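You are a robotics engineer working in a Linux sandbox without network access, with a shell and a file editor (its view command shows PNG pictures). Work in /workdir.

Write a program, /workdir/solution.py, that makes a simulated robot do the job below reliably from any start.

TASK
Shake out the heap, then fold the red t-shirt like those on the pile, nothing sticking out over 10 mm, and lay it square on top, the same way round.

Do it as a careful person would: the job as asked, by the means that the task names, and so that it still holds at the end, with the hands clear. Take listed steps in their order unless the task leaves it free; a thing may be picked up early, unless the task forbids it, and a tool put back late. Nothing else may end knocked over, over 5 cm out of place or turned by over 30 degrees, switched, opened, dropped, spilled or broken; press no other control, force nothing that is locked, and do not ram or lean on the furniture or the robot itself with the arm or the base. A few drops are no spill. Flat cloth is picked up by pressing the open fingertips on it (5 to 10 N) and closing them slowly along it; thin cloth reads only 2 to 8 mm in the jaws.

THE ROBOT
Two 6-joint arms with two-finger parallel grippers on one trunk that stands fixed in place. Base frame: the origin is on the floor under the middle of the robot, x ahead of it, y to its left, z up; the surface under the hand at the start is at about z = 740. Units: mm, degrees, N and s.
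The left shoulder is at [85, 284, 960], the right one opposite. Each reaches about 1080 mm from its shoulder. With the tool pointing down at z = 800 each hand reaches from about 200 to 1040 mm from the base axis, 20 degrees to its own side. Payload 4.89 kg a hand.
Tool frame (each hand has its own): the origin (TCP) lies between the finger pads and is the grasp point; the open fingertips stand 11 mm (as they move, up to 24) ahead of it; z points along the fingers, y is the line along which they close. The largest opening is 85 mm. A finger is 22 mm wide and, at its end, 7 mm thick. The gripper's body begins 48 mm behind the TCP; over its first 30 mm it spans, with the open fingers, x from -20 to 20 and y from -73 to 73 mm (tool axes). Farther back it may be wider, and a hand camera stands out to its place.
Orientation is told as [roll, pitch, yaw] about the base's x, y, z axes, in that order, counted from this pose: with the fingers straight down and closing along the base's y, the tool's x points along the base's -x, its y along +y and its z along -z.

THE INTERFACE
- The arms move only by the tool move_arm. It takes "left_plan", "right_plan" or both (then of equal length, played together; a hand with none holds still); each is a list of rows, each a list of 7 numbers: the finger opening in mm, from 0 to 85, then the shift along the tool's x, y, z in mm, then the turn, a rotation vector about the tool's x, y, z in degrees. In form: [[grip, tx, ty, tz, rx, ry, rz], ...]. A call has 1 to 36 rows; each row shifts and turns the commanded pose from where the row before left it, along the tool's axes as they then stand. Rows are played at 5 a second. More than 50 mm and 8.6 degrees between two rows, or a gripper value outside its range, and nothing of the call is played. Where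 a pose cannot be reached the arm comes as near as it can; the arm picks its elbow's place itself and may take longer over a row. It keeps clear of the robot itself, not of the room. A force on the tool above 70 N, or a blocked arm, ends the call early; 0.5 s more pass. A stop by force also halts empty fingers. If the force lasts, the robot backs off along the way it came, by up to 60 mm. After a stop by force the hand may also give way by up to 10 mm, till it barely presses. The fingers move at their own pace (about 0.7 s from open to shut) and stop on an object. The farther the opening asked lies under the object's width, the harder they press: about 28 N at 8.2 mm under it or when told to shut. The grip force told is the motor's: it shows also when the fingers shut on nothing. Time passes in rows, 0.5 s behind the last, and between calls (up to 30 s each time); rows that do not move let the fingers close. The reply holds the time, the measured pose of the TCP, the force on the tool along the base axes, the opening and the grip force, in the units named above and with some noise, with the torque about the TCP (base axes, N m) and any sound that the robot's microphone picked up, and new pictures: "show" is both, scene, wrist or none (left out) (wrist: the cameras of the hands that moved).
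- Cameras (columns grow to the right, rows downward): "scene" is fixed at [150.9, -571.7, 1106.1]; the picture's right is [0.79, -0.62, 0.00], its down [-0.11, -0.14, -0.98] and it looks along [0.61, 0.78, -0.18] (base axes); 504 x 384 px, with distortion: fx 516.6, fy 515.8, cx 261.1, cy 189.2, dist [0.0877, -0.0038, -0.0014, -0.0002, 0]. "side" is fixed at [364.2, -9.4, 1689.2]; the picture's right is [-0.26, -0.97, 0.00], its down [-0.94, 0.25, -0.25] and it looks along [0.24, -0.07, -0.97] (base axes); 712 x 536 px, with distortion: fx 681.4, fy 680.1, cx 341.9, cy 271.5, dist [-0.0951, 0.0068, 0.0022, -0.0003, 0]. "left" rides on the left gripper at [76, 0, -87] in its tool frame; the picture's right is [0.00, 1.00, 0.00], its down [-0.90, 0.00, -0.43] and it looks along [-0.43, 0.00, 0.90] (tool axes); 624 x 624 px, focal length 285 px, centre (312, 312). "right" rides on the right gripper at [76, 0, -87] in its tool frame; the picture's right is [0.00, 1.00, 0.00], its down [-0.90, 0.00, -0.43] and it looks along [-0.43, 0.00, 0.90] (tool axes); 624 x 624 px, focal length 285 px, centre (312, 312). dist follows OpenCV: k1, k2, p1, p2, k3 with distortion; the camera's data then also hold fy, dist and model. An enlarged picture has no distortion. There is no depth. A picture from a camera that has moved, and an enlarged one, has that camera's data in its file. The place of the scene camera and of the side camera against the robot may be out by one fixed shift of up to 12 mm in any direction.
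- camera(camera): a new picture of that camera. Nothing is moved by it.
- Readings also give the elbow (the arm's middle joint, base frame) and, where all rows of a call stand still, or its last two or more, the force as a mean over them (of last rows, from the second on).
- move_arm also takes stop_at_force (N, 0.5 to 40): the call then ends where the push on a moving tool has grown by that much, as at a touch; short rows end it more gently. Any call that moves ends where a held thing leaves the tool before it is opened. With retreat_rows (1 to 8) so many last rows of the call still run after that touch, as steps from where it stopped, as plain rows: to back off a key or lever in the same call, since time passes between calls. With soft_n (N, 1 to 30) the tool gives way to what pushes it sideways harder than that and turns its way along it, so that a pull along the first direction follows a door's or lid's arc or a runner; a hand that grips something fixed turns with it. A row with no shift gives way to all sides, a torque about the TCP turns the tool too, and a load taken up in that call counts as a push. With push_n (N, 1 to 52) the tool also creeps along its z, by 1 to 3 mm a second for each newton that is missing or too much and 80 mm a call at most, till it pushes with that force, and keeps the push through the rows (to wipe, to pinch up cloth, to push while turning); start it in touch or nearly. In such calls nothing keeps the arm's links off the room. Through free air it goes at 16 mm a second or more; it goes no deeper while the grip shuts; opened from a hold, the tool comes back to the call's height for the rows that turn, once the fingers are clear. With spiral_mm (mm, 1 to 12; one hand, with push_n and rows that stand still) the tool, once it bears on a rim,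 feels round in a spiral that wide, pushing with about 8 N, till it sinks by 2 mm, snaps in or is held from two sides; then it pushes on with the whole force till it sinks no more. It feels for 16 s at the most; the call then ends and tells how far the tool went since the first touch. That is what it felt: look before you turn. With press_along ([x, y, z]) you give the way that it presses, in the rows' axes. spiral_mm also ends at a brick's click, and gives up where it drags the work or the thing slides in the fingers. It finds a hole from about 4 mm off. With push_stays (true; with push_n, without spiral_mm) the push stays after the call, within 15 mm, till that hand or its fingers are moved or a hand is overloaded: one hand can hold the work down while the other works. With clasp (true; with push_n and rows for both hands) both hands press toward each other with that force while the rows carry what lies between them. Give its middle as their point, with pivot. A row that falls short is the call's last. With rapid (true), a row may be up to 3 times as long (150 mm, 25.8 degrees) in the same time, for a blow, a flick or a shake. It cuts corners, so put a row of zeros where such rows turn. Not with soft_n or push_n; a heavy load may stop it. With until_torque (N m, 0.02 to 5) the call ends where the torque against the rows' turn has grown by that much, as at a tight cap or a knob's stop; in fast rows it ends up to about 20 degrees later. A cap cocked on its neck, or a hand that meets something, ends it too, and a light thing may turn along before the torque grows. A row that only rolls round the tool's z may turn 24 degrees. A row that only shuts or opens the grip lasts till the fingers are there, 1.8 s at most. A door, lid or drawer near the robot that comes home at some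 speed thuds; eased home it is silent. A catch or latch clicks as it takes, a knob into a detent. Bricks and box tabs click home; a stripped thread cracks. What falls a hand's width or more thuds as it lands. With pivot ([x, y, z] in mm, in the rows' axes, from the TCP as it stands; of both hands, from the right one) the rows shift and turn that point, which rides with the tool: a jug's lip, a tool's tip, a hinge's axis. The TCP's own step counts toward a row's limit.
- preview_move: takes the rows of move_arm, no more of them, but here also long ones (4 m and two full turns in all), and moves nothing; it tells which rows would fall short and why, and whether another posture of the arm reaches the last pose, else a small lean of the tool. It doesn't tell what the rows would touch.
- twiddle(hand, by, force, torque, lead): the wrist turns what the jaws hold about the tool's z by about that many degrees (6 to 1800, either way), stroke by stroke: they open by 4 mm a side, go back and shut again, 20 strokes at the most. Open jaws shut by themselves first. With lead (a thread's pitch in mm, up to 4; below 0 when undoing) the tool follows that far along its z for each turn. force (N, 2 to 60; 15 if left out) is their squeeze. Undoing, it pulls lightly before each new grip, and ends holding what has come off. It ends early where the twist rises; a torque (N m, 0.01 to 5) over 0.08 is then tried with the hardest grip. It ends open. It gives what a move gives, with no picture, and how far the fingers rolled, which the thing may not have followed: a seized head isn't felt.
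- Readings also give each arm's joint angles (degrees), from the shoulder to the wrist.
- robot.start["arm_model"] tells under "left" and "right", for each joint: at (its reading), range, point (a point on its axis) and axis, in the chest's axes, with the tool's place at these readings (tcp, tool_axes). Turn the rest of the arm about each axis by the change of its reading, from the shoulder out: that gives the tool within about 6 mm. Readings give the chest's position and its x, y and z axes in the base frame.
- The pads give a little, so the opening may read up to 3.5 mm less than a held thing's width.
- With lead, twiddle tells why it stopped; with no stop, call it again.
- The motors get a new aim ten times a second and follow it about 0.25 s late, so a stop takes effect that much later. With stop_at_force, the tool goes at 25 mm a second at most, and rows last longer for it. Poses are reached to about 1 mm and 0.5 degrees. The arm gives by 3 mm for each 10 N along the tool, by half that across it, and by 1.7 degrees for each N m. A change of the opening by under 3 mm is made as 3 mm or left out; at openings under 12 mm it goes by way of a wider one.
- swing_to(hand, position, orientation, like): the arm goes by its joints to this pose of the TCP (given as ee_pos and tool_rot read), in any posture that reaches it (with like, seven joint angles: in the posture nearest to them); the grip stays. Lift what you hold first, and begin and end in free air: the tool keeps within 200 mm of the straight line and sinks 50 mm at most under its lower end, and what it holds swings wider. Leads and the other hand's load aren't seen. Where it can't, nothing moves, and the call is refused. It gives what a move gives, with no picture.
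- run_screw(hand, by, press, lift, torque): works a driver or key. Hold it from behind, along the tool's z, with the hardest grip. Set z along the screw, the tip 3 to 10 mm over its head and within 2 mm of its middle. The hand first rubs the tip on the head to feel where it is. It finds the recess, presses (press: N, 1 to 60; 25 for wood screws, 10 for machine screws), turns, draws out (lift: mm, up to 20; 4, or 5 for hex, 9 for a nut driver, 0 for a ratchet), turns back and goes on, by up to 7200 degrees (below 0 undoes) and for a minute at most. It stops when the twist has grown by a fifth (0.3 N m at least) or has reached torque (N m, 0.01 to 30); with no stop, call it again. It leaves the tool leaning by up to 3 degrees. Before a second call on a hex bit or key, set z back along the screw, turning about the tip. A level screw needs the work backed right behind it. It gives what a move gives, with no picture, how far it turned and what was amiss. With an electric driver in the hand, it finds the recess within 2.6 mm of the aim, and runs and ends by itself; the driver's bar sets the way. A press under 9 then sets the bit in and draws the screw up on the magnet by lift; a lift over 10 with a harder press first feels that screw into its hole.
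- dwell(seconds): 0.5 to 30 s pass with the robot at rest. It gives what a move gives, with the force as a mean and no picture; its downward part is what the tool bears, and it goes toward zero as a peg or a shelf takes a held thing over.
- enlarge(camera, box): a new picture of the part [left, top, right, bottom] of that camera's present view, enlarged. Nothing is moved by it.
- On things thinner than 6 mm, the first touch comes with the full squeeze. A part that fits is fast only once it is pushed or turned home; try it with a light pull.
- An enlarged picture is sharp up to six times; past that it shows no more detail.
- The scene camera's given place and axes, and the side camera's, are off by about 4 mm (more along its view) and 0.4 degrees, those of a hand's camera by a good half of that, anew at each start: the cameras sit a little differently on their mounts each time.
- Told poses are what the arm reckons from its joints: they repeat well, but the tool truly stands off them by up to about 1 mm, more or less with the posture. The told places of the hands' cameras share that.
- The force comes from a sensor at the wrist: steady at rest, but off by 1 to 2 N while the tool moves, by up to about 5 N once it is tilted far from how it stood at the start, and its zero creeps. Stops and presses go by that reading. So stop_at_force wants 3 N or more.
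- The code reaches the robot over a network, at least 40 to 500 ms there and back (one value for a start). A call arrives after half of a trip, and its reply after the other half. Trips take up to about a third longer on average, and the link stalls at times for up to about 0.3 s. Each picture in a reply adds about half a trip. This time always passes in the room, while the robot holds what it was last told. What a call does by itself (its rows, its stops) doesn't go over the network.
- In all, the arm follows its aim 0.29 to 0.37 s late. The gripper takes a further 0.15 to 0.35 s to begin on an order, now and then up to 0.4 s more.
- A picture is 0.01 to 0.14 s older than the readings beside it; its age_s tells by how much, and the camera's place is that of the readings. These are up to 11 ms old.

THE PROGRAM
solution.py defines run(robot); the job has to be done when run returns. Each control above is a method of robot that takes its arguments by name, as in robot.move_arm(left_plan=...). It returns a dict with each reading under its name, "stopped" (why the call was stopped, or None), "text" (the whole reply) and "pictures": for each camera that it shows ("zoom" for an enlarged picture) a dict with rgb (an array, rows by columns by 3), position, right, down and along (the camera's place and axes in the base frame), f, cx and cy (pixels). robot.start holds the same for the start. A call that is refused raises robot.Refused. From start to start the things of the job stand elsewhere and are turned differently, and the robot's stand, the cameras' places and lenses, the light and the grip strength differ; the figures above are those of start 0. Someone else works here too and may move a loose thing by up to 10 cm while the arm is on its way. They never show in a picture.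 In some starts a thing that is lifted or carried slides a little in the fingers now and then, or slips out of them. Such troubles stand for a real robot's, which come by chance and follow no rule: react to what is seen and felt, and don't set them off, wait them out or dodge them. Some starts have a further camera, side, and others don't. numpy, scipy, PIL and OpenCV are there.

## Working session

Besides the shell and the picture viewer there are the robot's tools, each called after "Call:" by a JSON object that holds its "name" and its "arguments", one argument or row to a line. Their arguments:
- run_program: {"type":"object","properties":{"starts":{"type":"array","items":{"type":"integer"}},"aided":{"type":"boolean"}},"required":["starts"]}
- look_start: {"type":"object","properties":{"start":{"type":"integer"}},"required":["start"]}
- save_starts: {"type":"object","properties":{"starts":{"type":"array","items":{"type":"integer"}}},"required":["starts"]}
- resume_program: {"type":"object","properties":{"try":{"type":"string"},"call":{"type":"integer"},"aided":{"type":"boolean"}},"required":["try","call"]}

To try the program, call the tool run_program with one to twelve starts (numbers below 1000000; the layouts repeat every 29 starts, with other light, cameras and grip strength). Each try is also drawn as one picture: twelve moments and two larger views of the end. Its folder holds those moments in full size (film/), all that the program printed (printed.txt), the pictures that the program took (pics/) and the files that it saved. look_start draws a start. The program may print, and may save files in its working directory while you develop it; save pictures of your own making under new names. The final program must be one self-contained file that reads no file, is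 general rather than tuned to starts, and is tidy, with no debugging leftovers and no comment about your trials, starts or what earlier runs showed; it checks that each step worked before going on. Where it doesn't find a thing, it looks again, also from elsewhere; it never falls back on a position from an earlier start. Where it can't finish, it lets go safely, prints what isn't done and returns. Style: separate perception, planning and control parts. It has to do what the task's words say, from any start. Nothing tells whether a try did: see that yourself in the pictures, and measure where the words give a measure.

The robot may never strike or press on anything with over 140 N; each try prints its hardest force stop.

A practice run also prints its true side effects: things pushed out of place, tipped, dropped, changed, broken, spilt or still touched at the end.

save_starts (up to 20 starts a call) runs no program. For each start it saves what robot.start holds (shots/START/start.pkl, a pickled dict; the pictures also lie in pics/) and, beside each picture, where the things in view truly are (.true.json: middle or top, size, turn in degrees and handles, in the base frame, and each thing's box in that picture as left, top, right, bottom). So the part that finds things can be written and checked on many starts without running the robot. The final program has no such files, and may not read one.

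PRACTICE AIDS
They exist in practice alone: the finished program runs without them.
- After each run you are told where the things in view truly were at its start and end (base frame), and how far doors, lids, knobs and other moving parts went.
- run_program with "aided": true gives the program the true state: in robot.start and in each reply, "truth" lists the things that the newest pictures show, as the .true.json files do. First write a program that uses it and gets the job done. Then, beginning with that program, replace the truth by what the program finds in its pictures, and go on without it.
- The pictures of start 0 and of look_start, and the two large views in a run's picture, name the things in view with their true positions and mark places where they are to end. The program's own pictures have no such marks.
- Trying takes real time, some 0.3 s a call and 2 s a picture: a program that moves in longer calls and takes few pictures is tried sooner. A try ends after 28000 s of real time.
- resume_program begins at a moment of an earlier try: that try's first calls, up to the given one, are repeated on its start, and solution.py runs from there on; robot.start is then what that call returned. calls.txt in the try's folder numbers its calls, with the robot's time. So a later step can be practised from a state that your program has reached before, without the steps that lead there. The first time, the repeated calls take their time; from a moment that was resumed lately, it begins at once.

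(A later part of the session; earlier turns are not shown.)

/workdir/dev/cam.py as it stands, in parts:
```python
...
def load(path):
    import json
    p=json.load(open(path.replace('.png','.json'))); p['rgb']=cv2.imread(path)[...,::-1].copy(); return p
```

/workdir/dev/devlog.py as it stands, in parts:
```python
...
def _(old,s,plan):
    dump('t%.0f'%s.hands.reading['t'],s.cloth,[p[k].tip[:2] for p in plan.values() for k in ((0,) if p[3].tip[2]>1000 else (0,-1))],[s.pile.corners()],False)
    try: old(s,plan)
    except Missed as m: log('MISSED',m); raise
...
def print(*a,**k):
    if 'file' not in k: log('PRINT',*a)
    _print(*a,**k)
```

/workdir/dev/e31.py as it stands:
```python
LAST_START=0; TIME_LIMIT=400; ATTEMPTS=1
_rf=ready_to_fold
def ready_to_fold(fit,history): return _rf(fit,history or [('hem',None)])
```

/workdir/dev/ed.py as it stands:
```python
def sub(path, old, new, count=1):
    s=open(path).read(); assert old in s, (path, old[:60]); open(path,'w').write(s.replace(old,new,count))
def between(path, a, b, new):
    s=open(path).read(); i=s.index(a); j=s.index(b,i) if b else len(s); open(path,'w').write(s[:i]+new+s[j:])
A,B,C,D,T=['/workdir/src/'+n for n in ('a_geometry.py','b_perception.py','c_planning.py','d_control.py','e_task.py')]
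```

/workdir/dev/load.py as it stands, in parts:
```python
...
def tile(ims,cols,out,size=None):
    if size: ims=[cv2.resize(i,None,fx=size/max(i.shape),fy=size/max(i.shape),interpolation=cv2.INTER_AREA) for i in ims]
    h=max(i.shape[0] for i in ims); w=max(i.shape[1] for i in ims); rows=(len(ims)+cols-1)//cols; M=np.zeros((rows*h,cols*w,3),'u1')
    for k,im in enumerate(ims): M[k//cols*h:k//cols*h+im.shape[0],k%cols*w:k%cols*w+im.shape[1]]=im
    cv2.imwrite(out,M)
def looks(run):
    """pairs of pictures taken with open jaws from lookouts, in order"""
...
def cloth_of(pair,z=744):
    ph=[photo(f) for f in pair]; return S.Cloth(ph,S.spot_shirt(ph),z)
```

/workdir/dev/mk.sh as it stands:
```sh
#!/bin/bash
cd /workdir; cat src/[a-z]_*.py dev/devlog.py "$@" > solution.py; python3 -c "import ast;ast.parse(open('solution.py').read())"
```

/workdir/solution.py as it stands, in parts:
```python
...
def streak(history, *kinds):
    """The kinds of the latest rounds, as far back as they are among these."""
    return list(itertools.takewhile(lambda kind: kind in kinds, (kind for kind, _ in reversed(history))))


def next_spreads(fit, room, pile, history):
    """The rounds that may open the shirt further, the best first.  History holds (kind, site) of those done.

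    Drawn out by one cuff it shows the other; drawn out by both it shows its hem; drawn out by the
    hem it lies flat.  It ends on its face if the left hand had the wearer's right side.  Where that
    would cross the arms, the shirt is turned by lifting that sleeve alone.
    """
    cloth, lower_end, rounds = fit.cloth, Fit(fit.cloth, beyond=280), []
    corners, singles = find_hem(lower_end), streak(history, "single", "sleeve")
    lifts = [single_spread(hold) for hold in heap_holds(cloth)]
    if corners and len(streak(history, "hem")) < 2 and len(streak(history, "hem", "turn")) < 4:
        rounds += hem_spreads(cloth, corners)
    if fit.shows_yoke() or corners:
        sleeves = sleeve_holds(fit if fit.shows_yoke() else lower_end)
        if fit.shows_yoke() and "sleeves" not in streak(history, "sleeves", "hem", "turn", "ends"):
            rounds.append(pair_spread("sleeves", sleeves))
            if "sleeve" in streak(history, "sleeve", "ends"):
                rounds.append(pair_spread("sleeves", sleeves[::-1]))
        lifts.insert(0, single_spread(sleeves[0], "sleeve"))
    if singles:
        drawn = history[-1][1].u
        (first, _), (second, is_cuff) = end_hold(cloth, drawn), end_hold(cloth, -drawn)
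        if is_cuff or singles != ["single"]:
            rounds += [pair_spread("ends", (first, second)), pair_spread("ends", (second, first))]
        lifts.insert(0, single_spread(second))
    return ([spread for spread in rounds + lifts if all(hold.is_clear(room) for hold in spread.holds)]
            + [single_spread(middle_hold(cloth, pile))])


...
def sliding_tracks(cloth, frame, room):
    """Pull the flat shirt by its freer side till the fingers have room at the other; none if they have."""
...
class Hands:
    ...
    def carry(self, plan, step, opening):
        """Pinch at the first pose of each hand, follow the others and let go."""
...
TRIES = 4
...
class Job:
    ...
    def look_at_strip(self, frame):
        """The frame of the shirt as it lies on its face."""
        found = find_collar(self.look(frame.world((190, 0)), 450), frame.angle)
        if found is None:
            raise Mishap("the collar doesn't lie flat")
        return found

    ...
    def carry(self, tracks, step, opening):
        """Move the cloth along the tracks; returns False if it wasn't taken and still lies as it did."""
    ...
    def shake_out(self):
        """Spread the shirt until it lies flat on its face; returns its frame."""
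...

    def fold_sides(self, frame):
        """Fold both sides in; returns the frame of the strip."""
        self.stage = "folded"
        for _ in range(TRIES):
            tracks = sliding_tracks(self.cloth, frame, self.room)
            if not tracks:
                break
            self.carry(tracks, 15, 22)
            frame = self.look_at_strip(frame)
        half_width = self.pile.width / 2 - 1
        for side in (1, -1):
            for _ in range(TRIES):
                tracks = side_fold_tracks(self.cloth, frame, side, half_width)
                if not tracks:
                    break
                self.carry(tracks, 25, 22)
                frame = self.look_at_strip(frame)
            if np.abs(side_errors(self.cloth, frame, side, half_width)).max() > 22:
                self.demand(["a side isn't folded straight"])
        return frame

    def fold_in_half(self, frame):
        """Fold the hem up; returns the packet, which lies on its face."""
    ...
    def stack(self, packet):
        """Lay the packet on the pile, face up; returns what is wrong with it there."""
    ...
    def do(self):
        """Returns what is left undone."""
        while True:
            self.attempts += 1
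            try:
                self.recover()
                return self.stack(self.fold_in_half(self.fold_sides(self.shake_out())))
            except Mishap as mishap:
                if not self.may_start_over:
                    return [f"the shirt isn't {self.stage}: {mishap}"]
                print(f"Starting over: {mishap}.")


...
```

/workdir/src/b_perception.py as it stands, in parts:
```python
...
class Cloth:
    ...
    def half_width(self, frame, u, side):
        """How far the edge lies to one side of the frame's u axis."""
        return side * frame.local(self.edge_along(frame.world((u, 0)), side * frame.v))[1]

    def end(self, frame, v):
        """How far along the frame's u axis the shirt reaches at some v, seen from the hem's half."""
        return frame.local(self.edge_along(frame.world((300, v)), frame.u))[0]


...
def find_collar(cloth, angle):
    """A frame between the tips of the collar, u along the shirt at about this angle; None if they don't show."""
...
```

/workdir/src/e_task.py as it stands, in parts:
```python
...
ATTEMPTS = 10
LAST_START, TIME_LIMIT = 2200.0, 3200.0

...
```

Call:
{"name": "resume_program", "arguments": {
  "try": "042_start250",
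  "call": 33,
  "aided": false
}}

```text
start 250: the program ran to its end; ended at 284 s after 64 calls; force stops 0; side effects: none; picture: runs/045_start250/film.png
truly, at the start (base frame, mm): patched red t-shirt middle [600.0, -18.0, 763.0], its own corners (two of the hem, then the upper outer ends) [[509.0, -25.0, 742.0], [571.0, -93.0, 755.0], [643.0, -112.0, 751.0], [579.0, 88.0, 741.0]], the middle of its top edge [701.0, -66.0, 755.0], 24% lying open; folded yellow t-shirt middle [684.0, -238.0, 770.0], turned -101.0 degrees; folded blue t-shirt middle [688.0, -234.0, 750.0], turned -104.0 degrees; leaflet middle [749.0, 625.0, 873.0], turned -90.0 degrees; long divider middle [495.0, 368.0, 757.0], turned -180.0 degrees; short divider middle [495.0, 403.0, 757.0], turned -180.0 degrees; short divider middle [495.0, 333.0, 757.0], turned -180.0 degrees; long divider middle [495.0, 438.0, 757.0], turned -180.0 degrees; divider holder middle [495.0, 403.0, 746.0], turned -90.0 degrees; short divider middle [495.0, 473.0, 757.0], turned -180.0 degrees; number two slice middle [675.0, -551.0, 749.0], turned -180.0 degrees; number four slice middle [555.0, -550.0, 749.0], turned -180.0 degrees; green button tube middle [348.0, 437.0, 762.0], turned -90.0 degrees
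truly, at the end (base frame, mm): patched red t-shirt middle [675.0, -240.0, 796.0], its own corners (two of the hem, then the upper outer ends) [[739.0, -223.0, 786.0], [736.0, -294.0, 790.0], [705.0, -295.0, 799.0], [728.0, -197.0, 806.0]], the middle of its top edge [772.0, -273.0, 782.0], 28% lying open; short divider middle [495.0, 403.0, 757.0], turned -180.0 degrees; long divider middle [495.0, 368.0, 757.0], turned -180.0 degrees; long divider middle [495.0, 438.0, 757.0], turned -180.0 degrees; short divider middle [495.0, 333.0, 757.0], turned -180.0 degrees; short divider middle [495.0, 473.0, 757.0], turned -180.0 degrees; divider holder middle [495.0, 403.0, 746.0], turned -90.0 degrees; green button tube middle [348.0, 437.0, 762.0], turned -90.0 degrees; number four slice middle [555.0, -550.0, 749.0], turned -180.0 degrees; pink chalk shaker middle [282.0, 400.0, 760.0], turned -90.0 degrees; blue darning wool middle [282.0, 475.0, 761.0], turned -90.0 degrees
The shirt lies folded on the pile.
```

Call:
{"name": "resume_program", "arguments": {
  "try": "042_start248",
  "call": 50,
  "aided": false
}}

```text
start 248: the program ran to its end; ended at 348 s after 75 calls; force stops 0; side effects: none; picture: runs/046_start248/film.png
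truly, at the start (base frame, mm): patched red t-shirt middle [789.0, -52.0, 763.0], its own corners (two of the hem, then the upper outer ends) [[713.0, -103.0, 742.0], [800.0, -132.0, 755.0], [873.0, -114.0, 751.0], [719.0, 30.0, 741.0]], the middle of its top edge [901.0, -44.0, 755.0], 24% lying open; pink chalk shaker middle [482.0, 300.0, 760.0], turned -90.0 degrees; green button tube middle [548.0, 338.0, 762.0], turned -90.0 degrees; folded yellow t-shirt middle [709.0, -271.0, 770.0], turned -91.0 degrees; short divider middle [695.0, 233.0, 757.0], turned -180.0 degrees; blue darning wool middle [482.0, 375.0, 761.0], turned -90.0 degrees; long divider middle [695.0, 268.0, 757.0], turned -180.0 degrees; folded blue t-shirt middle [715.0, -266.0, 750.0], turned -93.0 degrees; short divider middle [695.0, 303.0, 757.0], turned -180.0 degrees; divider holder middle [695.0, 303.0, 746.0], turned -90.0 degrees; long divider middle [695.0, 338.0, 757.0], turned -180.0 degrees; short divider middle [695.0, 373.0, 757.0], turned -180.0 degrees
truly, at the end (base frame, mm): patched red t-shirt middle [711.0, -272.0, 797.0], its own corners (two of the hem, then the upper outer ends) [[782.0, -229.0, 785.0], [776.0, -327.0, 785.0], [745.0, -328.0, 804.0], [739.0, -240.0, 800.0]], the middle of its top edge [812.0, -281.0, 774.0], 27% lying open; blue darning wool middle [482.0, 375.0, 761.0], turned -90.0 degrees; green button tube middle [548.0, 338.0, 762.0], turned -90.0 degrees; pink chalk shaker middle [482.0, 300.0, 760.0], turned -90.0 degrees; short divider middle [695.0, 373.0, 757.0], turned -180.0 degrees; long divider middle [695.0, 338.0, 757.0], turned -180.0 degrees
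The shirt lies folded on the pile.
```

```bash
cd /workdir; sed -i 's/((0,) if p\[3\].tip\[2\]>1000/((0,) if p[min(3,len(p)-1)].tip[2]>1000/' dev/devlog.py; bash dev/mk.sh dev/e31.py; for r in 045_start250 046_start248; do grep -E "SPREAD|MISHAP|MISSED|PACKET" runs/$r/log.txt | cut -c1-170; grep -o "real [0-9]*" runs/$r/log.txt | awk '{s+=$2; if(NR==1)f=$2}END{print "real total",s,"first",f}'; done; uptime
```

```text
SPREAD sleeves None
SPREAD sleeve (['left'], Frame(origin=array([784.,  80.]), angle=15))
SPREAD ends (['left', 'right'], Frame(origin=array([384.,  64.]), angle=180))
SPREAD hem (['left', 'right'], Frame(origin=array([704., 144.]), angle=20))
PACKET [457.  55.] ang 204.4 L 194 W 169 fill 0.92 out 2.3 lead 6.8 [] onpile [-384.  137.] [-158.  366.] turn -144.8 ["its front doesn't lie on top", 'it lies askew', "i
PACKET [ 682. -244.] ang -13.3 L 200 W 173 fill 0.89 out 3.1 lead 3.8 [] onpile [-98. -92.] [98. 82.] turn -2.5 []
real total 639 first 5
SPREAD hem None
SPREAD turn None
SPREAD turn None
SPREAD sleeves None
SPREAD sleeve (['right'], Frame(origin=array([848.,  80.]), angle=30))
SPREAD ends (['left', 'right'], Frame(origin=array([480.,  16.]), angle=180))
SPREAD sleeves (['left', 'right'], Frame(origin=array([464.,  16.]), angle=180))
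SPREAD hem (['left', 'right'], Frame(origin=array([800.,  16.]), angle=0))
PACKET [535.  11.] ang 182.5 L 198 W 179 fill 0.91 out 2.9 lead 9.2 [] onpile [-274.  191.] [-75. 373.] turn -177.2 ['it lies askew', "it lies off the pile's edges"]
PACKET [ 716. -272.] ang -4.0 L 201 W 180 fill 0.89 out 4.9 lead 4.9 [] onpile [-95. -92.] [108.  89.] turn -3.3 []
real total 1410 first 458
 00:05:38 up 17:27,  0 users,  load average: 0.03, 0.03, 0.03
```

Call:
{"name": "resume_program", "arguments": {
  "try": "042_start242",
  "call": 32,
  "aided": false
}}

```text
start 242: the program ran to its end; ended at 227 s after 48 calls; force stops 0; side effects: none; picture: runs/047_start242/film.png
truly, at the start (base frame, mm): patched red t-shirt middle [609.0, -108.0, 763.0], its own corners (two of the hem, then the upper outer ends) [[520.0, -91.0, 742.0], [561.0, -173.0, 755.0], [625.0, -209.0, 751.0], [618.0, -1.0, 741.0]], the middle of its top edge [694.0, -182.0, 755.0], 24% lying open; short divider middle [495.0, 233.0, 757.0], turned -180.0 degrees; folded yellow t-shirt middle [714.0, -298.0, 770.0], turned -88.0 degrees; long divider middle [495.0, 268.0, 757.0], turned -180.0 degrees; short divider middle [495.0, 303.0, 757.0], turned -180.0 degrees; folded blue t-shirt middle [720.0, -292.0, 750.0], turned -91.0 degrees; divider holder middle [495.0, 303.0, 746.0], turned -90.0 degrees; long divider middle [495.0, 338.0, 757.0], turned -180.0 degrees; short divider middle [495.0, 373.0, 757.0], turned -180.0 degrees; green button tube middle [348.0, 338.0, 762.0], turned -90.0 degrees; pink chalk shaker middle [282.0, 300.0, 760.0], turned -90.0 degrees
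truly, at the end (base frame, mm): patched red t-shirt middle [717.0, -304.0, 794.0], its own corners (two of the hem, then the upper outer ends) [[798.0, -279.0, 788.0], [795.0, -380.0, 781.0], [741.0, -359.0, 796.0], [728.0, -293.0, 787.0]], the middle of its top edge [815.0, -308.0, 780.0], 29% lying open; short divider middle [495.0, 373.0, 757.0], turned -180.0 degrees; long divider middle [495.0, 338.0, 757.0], turned -180.0 degrees; short divider middle [495.0, 303.0, 757.0], turned -180.0 degrees; long divider middle [495.0, 268.0, 757.0], turned -180.0 degrees; divider holder middle [495.0, 303.0, 746.0], turned -90.0 degrees; short divider middle [495.0, 233.0, 757.0], turned -180.0 degrees; leaflet middle [748.0, 525.0, 873.0], turned -90.0 degrees; pink chalk shaker middle [282.0, 300.0, 760.0], turned -90.0 degrees
The shirt lies folded on the pile.
```

```bash
cd /workdir; grep -E "SPREAD|MISHAP|MISSED|PACKET|WIDTH|LOOK" runs/047_start242/log.txt | cut -c1-170; grep -o "real [0-9]*" runs/047_start242/log.txt | awk '{s+=$2; if(NR==1)f=$2}END{print "real total",s,"first",f}'; python3 -c "
exec(open('dev/load.py').read())
tile([cv2.imread(f) for f in sorted(glob.glob('runs/047_start242/v*.png'))],3,'dev/a.png',480)"
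```

```text
LOOK 1 area 110024.0 print None
LOOK 2 area 112032.0 print None
WIDTH [105, 146, 175, 184, 184, 155, 153, 154, 154, 154, 151] end [378, 382, 384]
WIDTH [107, 139, 166, 175, 174, 140, 136, 135, 133, 131, 129] end [378, 382, 384]
LOOK 3 area 85292.0 print None
WIDTH [88, 90, 91, 89, 88, 89, 89, 87, 86, 84, 79] end [380, 384, 386]
WIDTH [100, 133, 162, 175, 173, 179, 132, 130, 127, 123, 121] end [380, 384, 386]
LOOK 4 area 61144.0 print None
WIDTH [88, 90, 91, 89, 86, 86, 86, 85, 85, 83, 80] end [383, 386, 385]
WIDTH [82, 83, 83, 82, 81, 80, 78, 76, 71, 63, 63] end [383, 386, 385]
LOOK 5 area 30891.0 print None
PACKET [471. -23.] ang 172.3 L 187 W 178 fill 0.93 out 1.6 lead 2.4 [] onpile [-337.  191.] [-133.  382.] turn 171.0 ["its front doesn't lie on top", 'it lies askew', "it
LOOK 6 area 31845.0 print [ 698.46825776 -302.05250597]
PACKET [ 720. -309.] ang 0.7 L 192 W 185 fill 0.90 out 6.7 lead 4.5 [] onpile [-91. -97.] [102.  88.] turn -0.8 []
real total 588 first 9
```

View /workdir/dev/a.png

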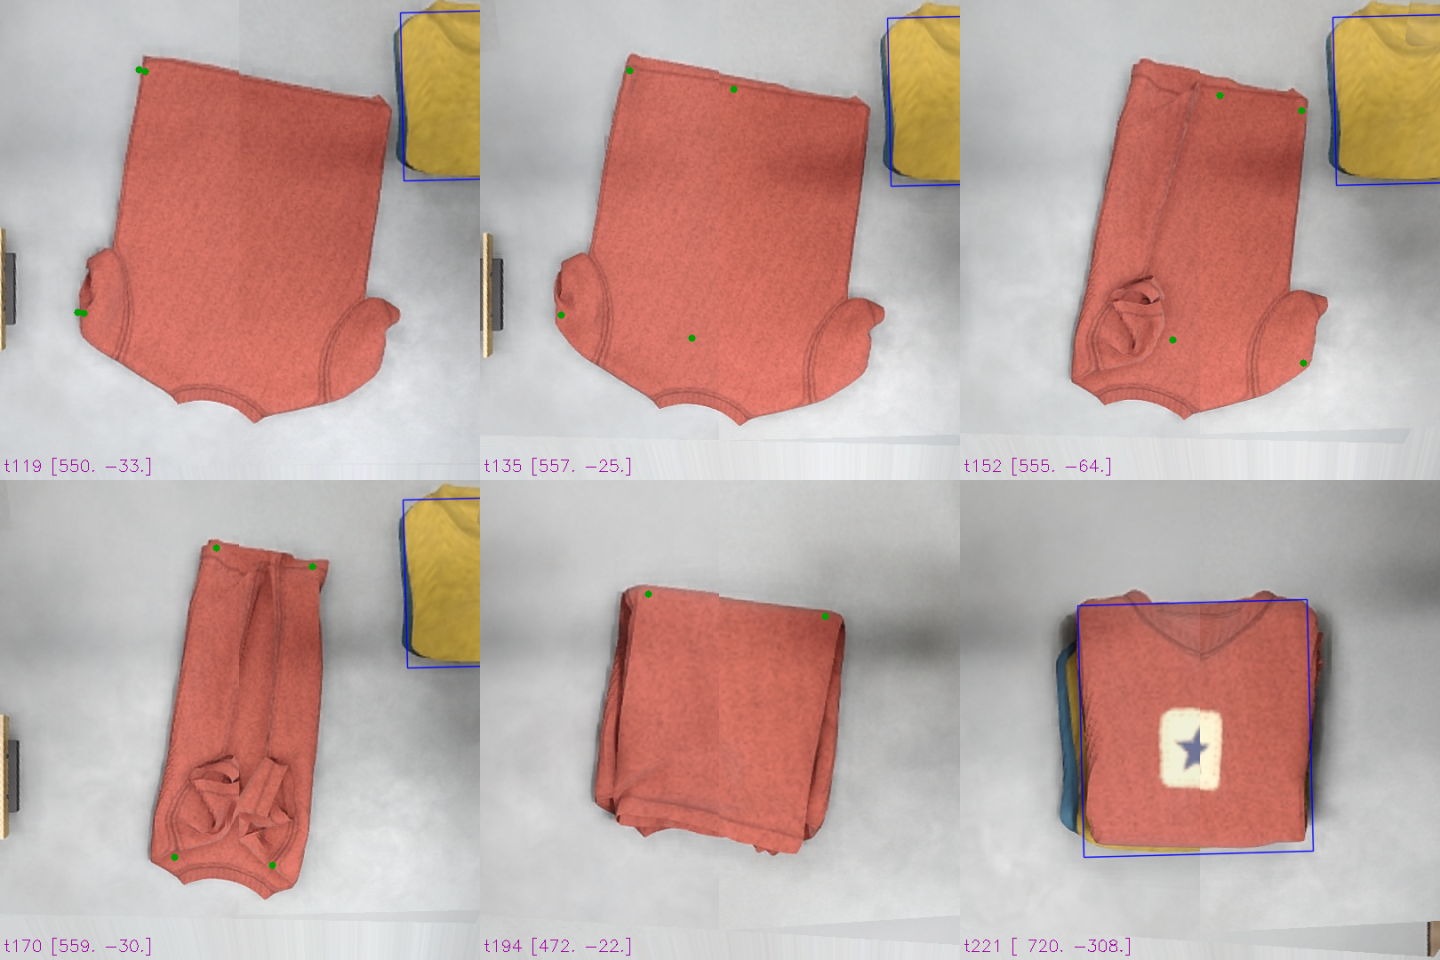

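```bash
cd /workdir; python3 - <<'E'
exec(open('/workdir/dev/ed.py').read())
sub(T,'2200.0, 3200.0','1700.0, 2400.0')
E
cat > dev/e32.py <<'E'
LAST_START=0; TIME_LIMIT=118; ATTEMPTS=1
def is_tangled(plan): return False
E
bash dev/mk.sh dev/e32.py
```

```text
(no output)
```

Call:
{"name": "resume_program", "arguments": {
  "try": "042_start250",
  "call": 33,
  "aided": false
}}

```text
start 250: the program ran to its end; ended at 143 s after 13 calls; force stops 0; side effects: none; picture: runs/048_start250/film.png
truly, at the start (base frame, mm): patched red t-shirt middle [600.0, -18.0, 763.0], its own corners (two of the hem, then the upper outer ends) [[509.0, -25.0, 742.0], [571.0, -93.0, 755.0], [643.0, -112.0, 751.0], [579.0, 88.0, 741.0]], the middle of its top edge [701.0, -66.0, 755.0], 24% lying open; folded yellow t-shirt middle [684.0, -238.0, 770.0], turned -101.0 degrees; folded blue t-shirt middle [688.0, -234.0, 750.0], turned -104.0 degrees; leaflet middle [749.0, 625.0, 873.0], turned -90.0 degrees; long divider middle [495.0, 368.0, 757.0], turned -180.0 degrees; short divider middle [495.0, 403.0, 757.0], turned -180.0 degrees; short divider middle [495.0, 333.0, 757.0], turned -180.0 degrees; long divider middle [495.0, 438.0, 757.0], turned -180.0 degrees; divider holder middle [495.0, 403.0, 746.0], turned -90.0 degrees; short divider middle [495.0, 473.0, 757.0], turned -180.0 degrees; number two slice middle [675.0, -551.0, 749.0], turned -180.0 degrees; number four slice middle [555.0, -550.0, 749.0], turned -180.0 degrees; green button tube middle [348.0, 437.0, 762.0], turned -90.0 degrees
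truly, at the end (base frame, mm): patched red t-shirt middle [457.0, 67.0, 747.0], its own corners (two of the hem, then the upper outer ends) [[369.0, -152.0, 761.0], [568.0, 26.0, 749.0], [379.0, 251.0, 766.0], [625.0, -23.0, 749.0]], the middle of its top edge [528.0, 194.0, 742.0], 58% lying open; short divider middle [495.0, 403.0, 757.0], turned -180.0 degrees; long divider middle [495.0, 368.0, 757.0], turned -180.0 degrees; long divider middle [495.0, 438.0, 757.0], turned -180.0 degrees; short divider middle [495.0, 333.0, 757.0], turned -180.0 degrees; short divider middle [495.0, 473.0, 757.0], turned -180.0 degrees; divider holder middle [495.0, 403.0, 746.0], turned -90.0 degrees; green button tube middle [348.0, 437.0, 762.0], turned -90.0 degrees; number four slice middle [555.0, -550.0, 749.0], turned -180.0 degrees; pink chalk shaker middle [282.0, 400.0, 760.0], turned -90.0 degrees; blue darning wool middle [282.0, 475.0, 761.0], turned -90.0 degrees
Not done: the shirt isn't shaken out: it doesn't come to lie flat.
```

```bash
cd /workdir; cut -c1-200 runs/048_start250/log.txt | sed -n 6,60p
```

```text
  move 15 t 108.7 real 6 l [538, 188, 959] 0 [0, 9] e2 w85.0 [-0.5, -0.5, 0.3] r [536, -59, 961] 0 [0, -9] e1 w85.0 [0.3, 0.4, 0.1]
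LOOK 1 area 67532.0 print None
SPREAD sleeves (['left', 'right'], Frame(origin=array([384.,  64.]), angle=180))
  MISHAP a hand fell short of its goal
  move 34 t 115.8 real 10 r [351, 250, 825] 49 [0, 0] e0 w36.4 [0.4, 0.2, -0.2] l [558, 91, 904] -69 [0, 6] e157 w29.7 [-0.4, 0.5, -0.2]
  move 22 t 121.7 real 5 r [538, -58, 961] 0 [0, -9] e2 w85.0 [-0.3, 0.1, 0.2] l [538, 188, 960] 0 [0, 9] e0 w84.7 [-0.1, 0.2, -0.6]
  MISHAP a hand fell short of its goal
  move 24 t 126.0 real 6 l [571, 94, 945] -119 [0, 2] e183 w30.1 [-0.3, 0.5, 0.4] r [401, 95, 943] 36 [0, -2] e201 w36.4 [0.1, 0.2, -0.5]
  move 18 t 131.1 real 5 l [538, 189, 960] 0 [0, 9] e1 w85.0 [-0.5, 1.1, 0.4] r [538, -58, 961] 0 [0, -9] e1 w85.0 [-0.1, 0.5, 0.1]
  MISHAP a hand fell short of its goal
  move 23 t 134.2 real 4 l [559, 85, 899] -74 [0, 5] e150 w30.4 [-0.9, 0.4, -0.3] r [454, 81, 899] 22 [0, -5] e211 w36.8 [0.4, -0.4, 0.0]
  move 11 t 137.8 real 4 l [537, 189, 960] 0 [0, 9] e0 w85.0 [-0.6, 0.2, 0.1] r [538, -58, 961] 0 [0, -9] e1 w85.0 [0.4, 0.5, -0.2]
MISSED the hands don't get through
  move 6 t 139.8 real 3 l [526, 188, 1109] 0 [0, 2] e0 w85.0 [-0.1, 0.1, -0.7] r [526, -83, 1109] 0 [0, -2] e1 w85.0 [-0.4, 0.4, -0.5]
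LOOK 2 area 67293.0 print None
  move 8 t 143.1 real 3 l [479, 399, 1119] 0 [0, 0] e1 w85.0 [0.1, -0.6, 0.4] r [480, -400, 1119] 0 [0, 0] e1 w85.0 [0.2, -0.2, -0.3]
PRINT Not done: the shirt isn't shaken out: it doesn't come to lie flat.
```

```bash
cd /workdir; python3 - <<'E'
exec(open('/workdir/dev/ed.py').read())
sub(C,'''            if "sleeve" in streak(history, "sleeve", "ends"):
''','''            if "sleeve" in streak(history, "sleeve", "ends"):  # just turned, so its print is merely covered
''')
between(T,'    def fold_sides(self, frame):','        half_width = self.pile.width / 2 - 1','''    def make_room(self, frame):
        """Slide the flat shirt off whatever stands close beside it; returns its frame."""
        for _ in range(TRIES):
            tracks = sliding_tracks(self.cloth, frame, self.room)
            if not tracks:
                break
            self.carry(tracks, 15, 22)
            frame = self.look_at_strip(frame)
        return frame

    def fold_sides(self, frame):
        """Fold both sides in; returns the frame of the strip."""
        self.stage = "folded"
''')
sub(T,'''                return self.stack(self.fold_in_half(self.fold_sides(self.shake_out())))
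''','''                flat = self.make_room(self.shake_out())
                return self.stack(self.fold_in_half(self.fold_sides(flat)))
''')
E
cat src/[a-z]_*.py > solution.py; awk 'length>120' solution.py; diff dev/solution_041.py solution.py | grep '^>' | cut -c3- | head -150; (python3 dev/fake.py plain miss > /tmp/o1.txt 2>&1 & python3 dev/fake.py slip askew > /tmp/o2.txt 2>&1; wait); cat /tmp/o1.txt /tmp/o2.txt
```

```text
            "something sticks out at a side": self.sticking_out() < 9,
    @property
    def fingers(self):
        return np.array([self.point, self.point - self.opening * self.inward])

        return room.on_table(self.fingers).min() > -4 and room.over_table(self.fingers).min() > 16
def is_tangled(plan):
    """Whether the arms reach across each other for the cloth and leave little way in and out."""
    if len(plan) < 2:
        return False
    left, right = (plan[hand][0].shifted(80 * UP) for hand in HANDS)
    return left.tip[1] < right.tip[1] - 100 and Posture("left", left).gap(Posture("right", right)) < 60


        if margin > 8 and not is_tangled(plan):
# The shirt as it lands when drawn by its hem, with room for a finger beside each corner of the hem.
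LAID_OUT = mirrored([COLLAR, (80, 198), (104, 220), (177, 200), (190, HEM[1]), (335, HEM[1]), (350, 168),
                     (HEM[0], 168)])


    away = Spread("hem", holds, offsets, LAID_OUT - [HEM[0] - holds[0].depth, 0], fan(0))
def single_spread(hold, kind="single"):
    return Spread(kind, (hold,), (0.0,), footprint, fan(0, 180, spread=45, step=15), sequel=((0, 0), (-420, 0)))
    hem it lies flat.  It ends on its face if the left hand had the wearer's right side.  Where that
    would cross the arms, the shirt is turned by lifting that sleeve alone.
    corners, singles = find_hem(lower_end), streak(history, "single", "sleeve")
    lifts = [single_spread(hold) for hold in heap_holds(cloth)]
            rounds.append(pair_spread("sleeves", sleeves))
            if "sleeve" in streak(history, "sleeve", "ends"):  # just turned, so its print is merely covered
                rounds.append(pair_spread("sleeves", sleeves[::-1]))
        lifts.insert(0, single_spread(sleeves[0], "sleeve"))
        if is_cuff or singles != ["single"]:
        lifts.insert(0, single_spread(second))
    return ([spread for spread in rounds + lifts if all(hold.is_clear(room) for hold in spread.holds)]
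    """Holds on the sleeve and on the hem of one side."""
    return [Hold(frame.world((upper, side * min(188, sleeve + 8))), -outward, 28, 28),
            Hold(frame.world((lower, side * hem)), -outward, 19, 28)]
def open_ends(cloth, frame, side):
    """Whether the sleeve and the hem of one side are still to be folded in; the side at -v goes last."""
    lower = cloth.end(frame, side * 60) - 16
    across = sum(cloth.half_width(frame, lower, way) for way in (1, -1))
    return [cloth.half_width(frame, 84, side) > 135, across > (250 if side > 0 else 186)]


def ready_to_fold(fit, history):
    """Whether the shirt was just laid out flat on its face, its collar toward the robot, its sleeves showing."""
    return (bool(streak(history, "hem")) and fit.lies_flat() and fit.cloth.print is None
            and abs(fit.frame.angle) < 45 and all(fit.cloth.half_width(fit.frame, 84, side) > 150 for side in (1, -1)))


def sliding_tracks(cloth, frame, room):
    """Pull the flat shirt by its freer side till the fingers have room at the other; none if they have."""
    holds = {side: side_holds(cloth, frame, side) for side in (1, -1)}
    spare = {side: min(room.over_table(hold.fingers).min() for hold in holds[side]) for side in holds}
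    free = max(spare, key=spare.get)
    pull = min(30 - spare[-free], spare[free] - 20, 80)
    if spare[-free] > 16 or pull < 12:
        return []
    return [[hold.pose(), hold.pose().shifted(at(-pull * hold.inward - hold.drag, 6))] for hold in holds[free]]
        radius = side * frame.local(hold.point)[1] - fold + roll
        goal = hold.point + hold.drag + (2 * radius - 5) * hold.inward
        tracks.append(fold_track(hold, goal, min(radius + 5, 0.6 * radius + 20), z))
    tracks = list(itertools.compress(tracks, open_ends(cloth, frame, side)))
    def retrace(self, paths):
        """Go back along paths on which the hands were held up, the one that got farther first."""
        reached = {}
        for hand, path in paths.items():
            here = self.pose(hand)
            reached[hand] = np.argmin([length(pose.tip - here.tip) + 3 * abs(pose.yaw - here.yaw) for pose in path])
        with suppress(Mishap):
            self.move({hand: [path[min(k, reached[hand])] for k in range(max(reached.values()), -1, -1)]
                       for hand, path in paths.items()}, 49.0)

            route = passages({hand: self.pose(hand) for hand in HANDS}, goals, room)[choice]
            way_back = self.split({hand: [self.pose(hand)] + keys for hand, keys in route.items()}, 46.0)
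                return self.move(route, **options)
            self.retrace(way_back)
            keys = {}
            for hand in shut:
                pose = self.pose(hand).but(grip=0.0, lean=(0.0, 0.0))
                over = place + (pose.tip - middle)[:2]
                keys[hand] = [pose.but(tip=at(over, z))
                              for z in (max(middle[2], TABLE + 300), TABLE + (60 if hand in holding else 260))]
                self.move(keys, 35)
ATTEMPTS = 10
LAST_START, TIME_LIMIT = 1700.0, 2400.0
        self.attempts = self.misses = 0
        history = []
        while not ready_to_fold(fit := Fit(self.cloth), history):
            rounds = rounds[self.misses // 2 % len(rounds):]
            self.misses += 1
                history.append(self.spread(rounds))
                self.misses = 0
    def make_room(self, frame):
        """Slide the flat shirt off whatever stands close beside it; returns its frame."""
        for _ in range(TRIES):
            tracks = sliding_tracks(self.cloth, frame, self.room)
            if not tracks:
                break
            self.carry(tracks, 15, 22)
            frame = self.look_at_strip(frame)
        return frame

                flat = self.make_room(self.shake_out())
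                return self.stack(self.fold_in_half(self.fold_sides(flat)))
The shirt lies folded on the pile.
plain t 178.19999999999993 state 7 cpu 14
The shirt lies folded on the pile.
miss t 251.1999999999999 state 7 cpu 20
Starting over: the held thing left the tool.
The shirt lies folded on the pile.
slip t 329.4 state 14 cpu 22
Starting over: something sticks out at a side and it lies off the pile's edges.
The shirt lies folded on the pile.
askew t 342.59999999999997 state 14 cpu 22
```

```bash
cd /workdir; cat > dev/t49.py <<'E'
import sys; ARG=sys.argv[1:]
exec(open('dev/load.py').read())
for run in ARG:
    out=[]
    for pair in looks(run)[-8:]:
        try: c=cloth_of(pair)
        except Exception: continue
        if c.area<52000: continue
        best=None
        for a in (-20,0,20):
            f=S.find_collar(c,a)
            if f and abs(f.angle)<40 and 365<c.end(f,0)<400: best=f; break
        if not best: continue
        f=best; lo=c.end(f,-60)-16
        out.append('%d:%d/%d s%d,%d'%(c.area/1000,sum(c.half_width(f,345,w) for w in (1,-1)),sum(c.half_width(f,lo,w) for w in (1,-1)),c.half_width(f,84,1),c.half_width(f,84,-1)))
    print(run[9:],' | '.join(out),flush=True)
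E
(python3 dev/t49.py $(ls -d runs/041_* | xargs -n1 basename) > /tmp/o1.txt 2>&1 & python3 dev/t49.py $(ls -d runs/042_* | xargs -n1 basename) > /tmp/o2.txt 2>&1; wait); cat /tmp/o1.txt /tmp/o2.txt
```

```text
204 112:268/148 s118,212 | 84:217/131 s93,147 | 61:152/161 s91,81
205 113:272/141 s130,205 | 82:213/213 s84,158 | 82:208/203 s79,163 | 63:154/150 s75,103
206 116:228/84 s146,185 | 88:211/211 s84,201 | 62:151/160 s92,87
208 111:245/117 s134,203 | 85:212/212 s91,161 | 58:148/145 s90,70
210 113:240/103 s126,181 | 112:289/289 s179,164 | 84:213/212 s81,166 | 60:148/145 s78,83
211 112:287/286 s181,160 | 86:211/210 s88,165 | 61:149/147 s87,83
214 114:293/244 s195,155 | 86:213/209 s88,167 | 60:151/145 s85,79
216 118:273/143 s147,215 | 85:212/208 s84,166 | 62:152/146 s80,91
218 111:194/84 s128,187 | 83:207/206 s80,186 | 59:150/146 s79,88
220 115:102/343 s88,276 | 115:261/114 s137,197 | 84:211/209 s81,172 | 61:148/144 s79,92
224 114:294/290 s176,172 | 85:206/202 s83,171 | 63:151/148 s82,95
225 111:289/289 s168,176 | 87:215/211 s91,176 | 59:151/148 s90,74
232 110:286/287 s177,168 | 82:208/206 s79,171 | 60:150/144 s78,86
236 112:286/285 s187,166 | 85:213/211 s85,171 | 59:146/140 s82,79
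238 109:281/283 s176,180 | 87:219/215 s87,181 | 61:153/147 s87,82
241 112:283/236 s187,166 | 85:210/209 s84,177 | 59:147/144 s81,81
242 114:290/286 s188,169
244 114:218/97 s104,202 | 84:211/204 s81,175 | 63:156/149 s77,96
246 112:211/77 s136,183 | 85:210/209 s84,181 | 59:147/145 s83,78
248 116:285/163 s192,168 | 88:215/214 s83,189 | 62:153/151 s82,89
250 
251 111:206/73 s139,175 | 81:204/203 s80,169 | 59:147/147 s77,90
252 113:290/289 s175,172 | 87:217/213 s83,175 | 59:146/141 s81,82
255 114:288/285 s181,177 | 87:213/209 s86,182 | 60:151/147 s84,82
```

```bash
cd /workdir; python3 - <<'E'
exec(open('/workdir/dev/ed.py').read())
sub(C,'''    lower = cloth.end(frame, side * 60) - 16
    across = sum(cloth.half_width(frame, lower, way) for way in (1, -1))
    return [cloth.half_width(frame, 84, side) > 135, across > (250 if side > 0 else 186)]
''','''    across = sum(cloth.half_width(frame, 345, way) for way in (1, -1))
    return [cloth.half_width(frame, 84, side) > 135, across > (250 if side > 0 else 181)]
''')
E
cat src/[a-z]_*.py > solution.py; python3 dev/fake.py plain; cp solution.py dev/solution_049.py; rm -rf dev/src_049; cp -r src dev/src_049
```

```text
The shirt lies folded on the pile.
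plain t 178.19999999999993 state 7 cpu 12
```

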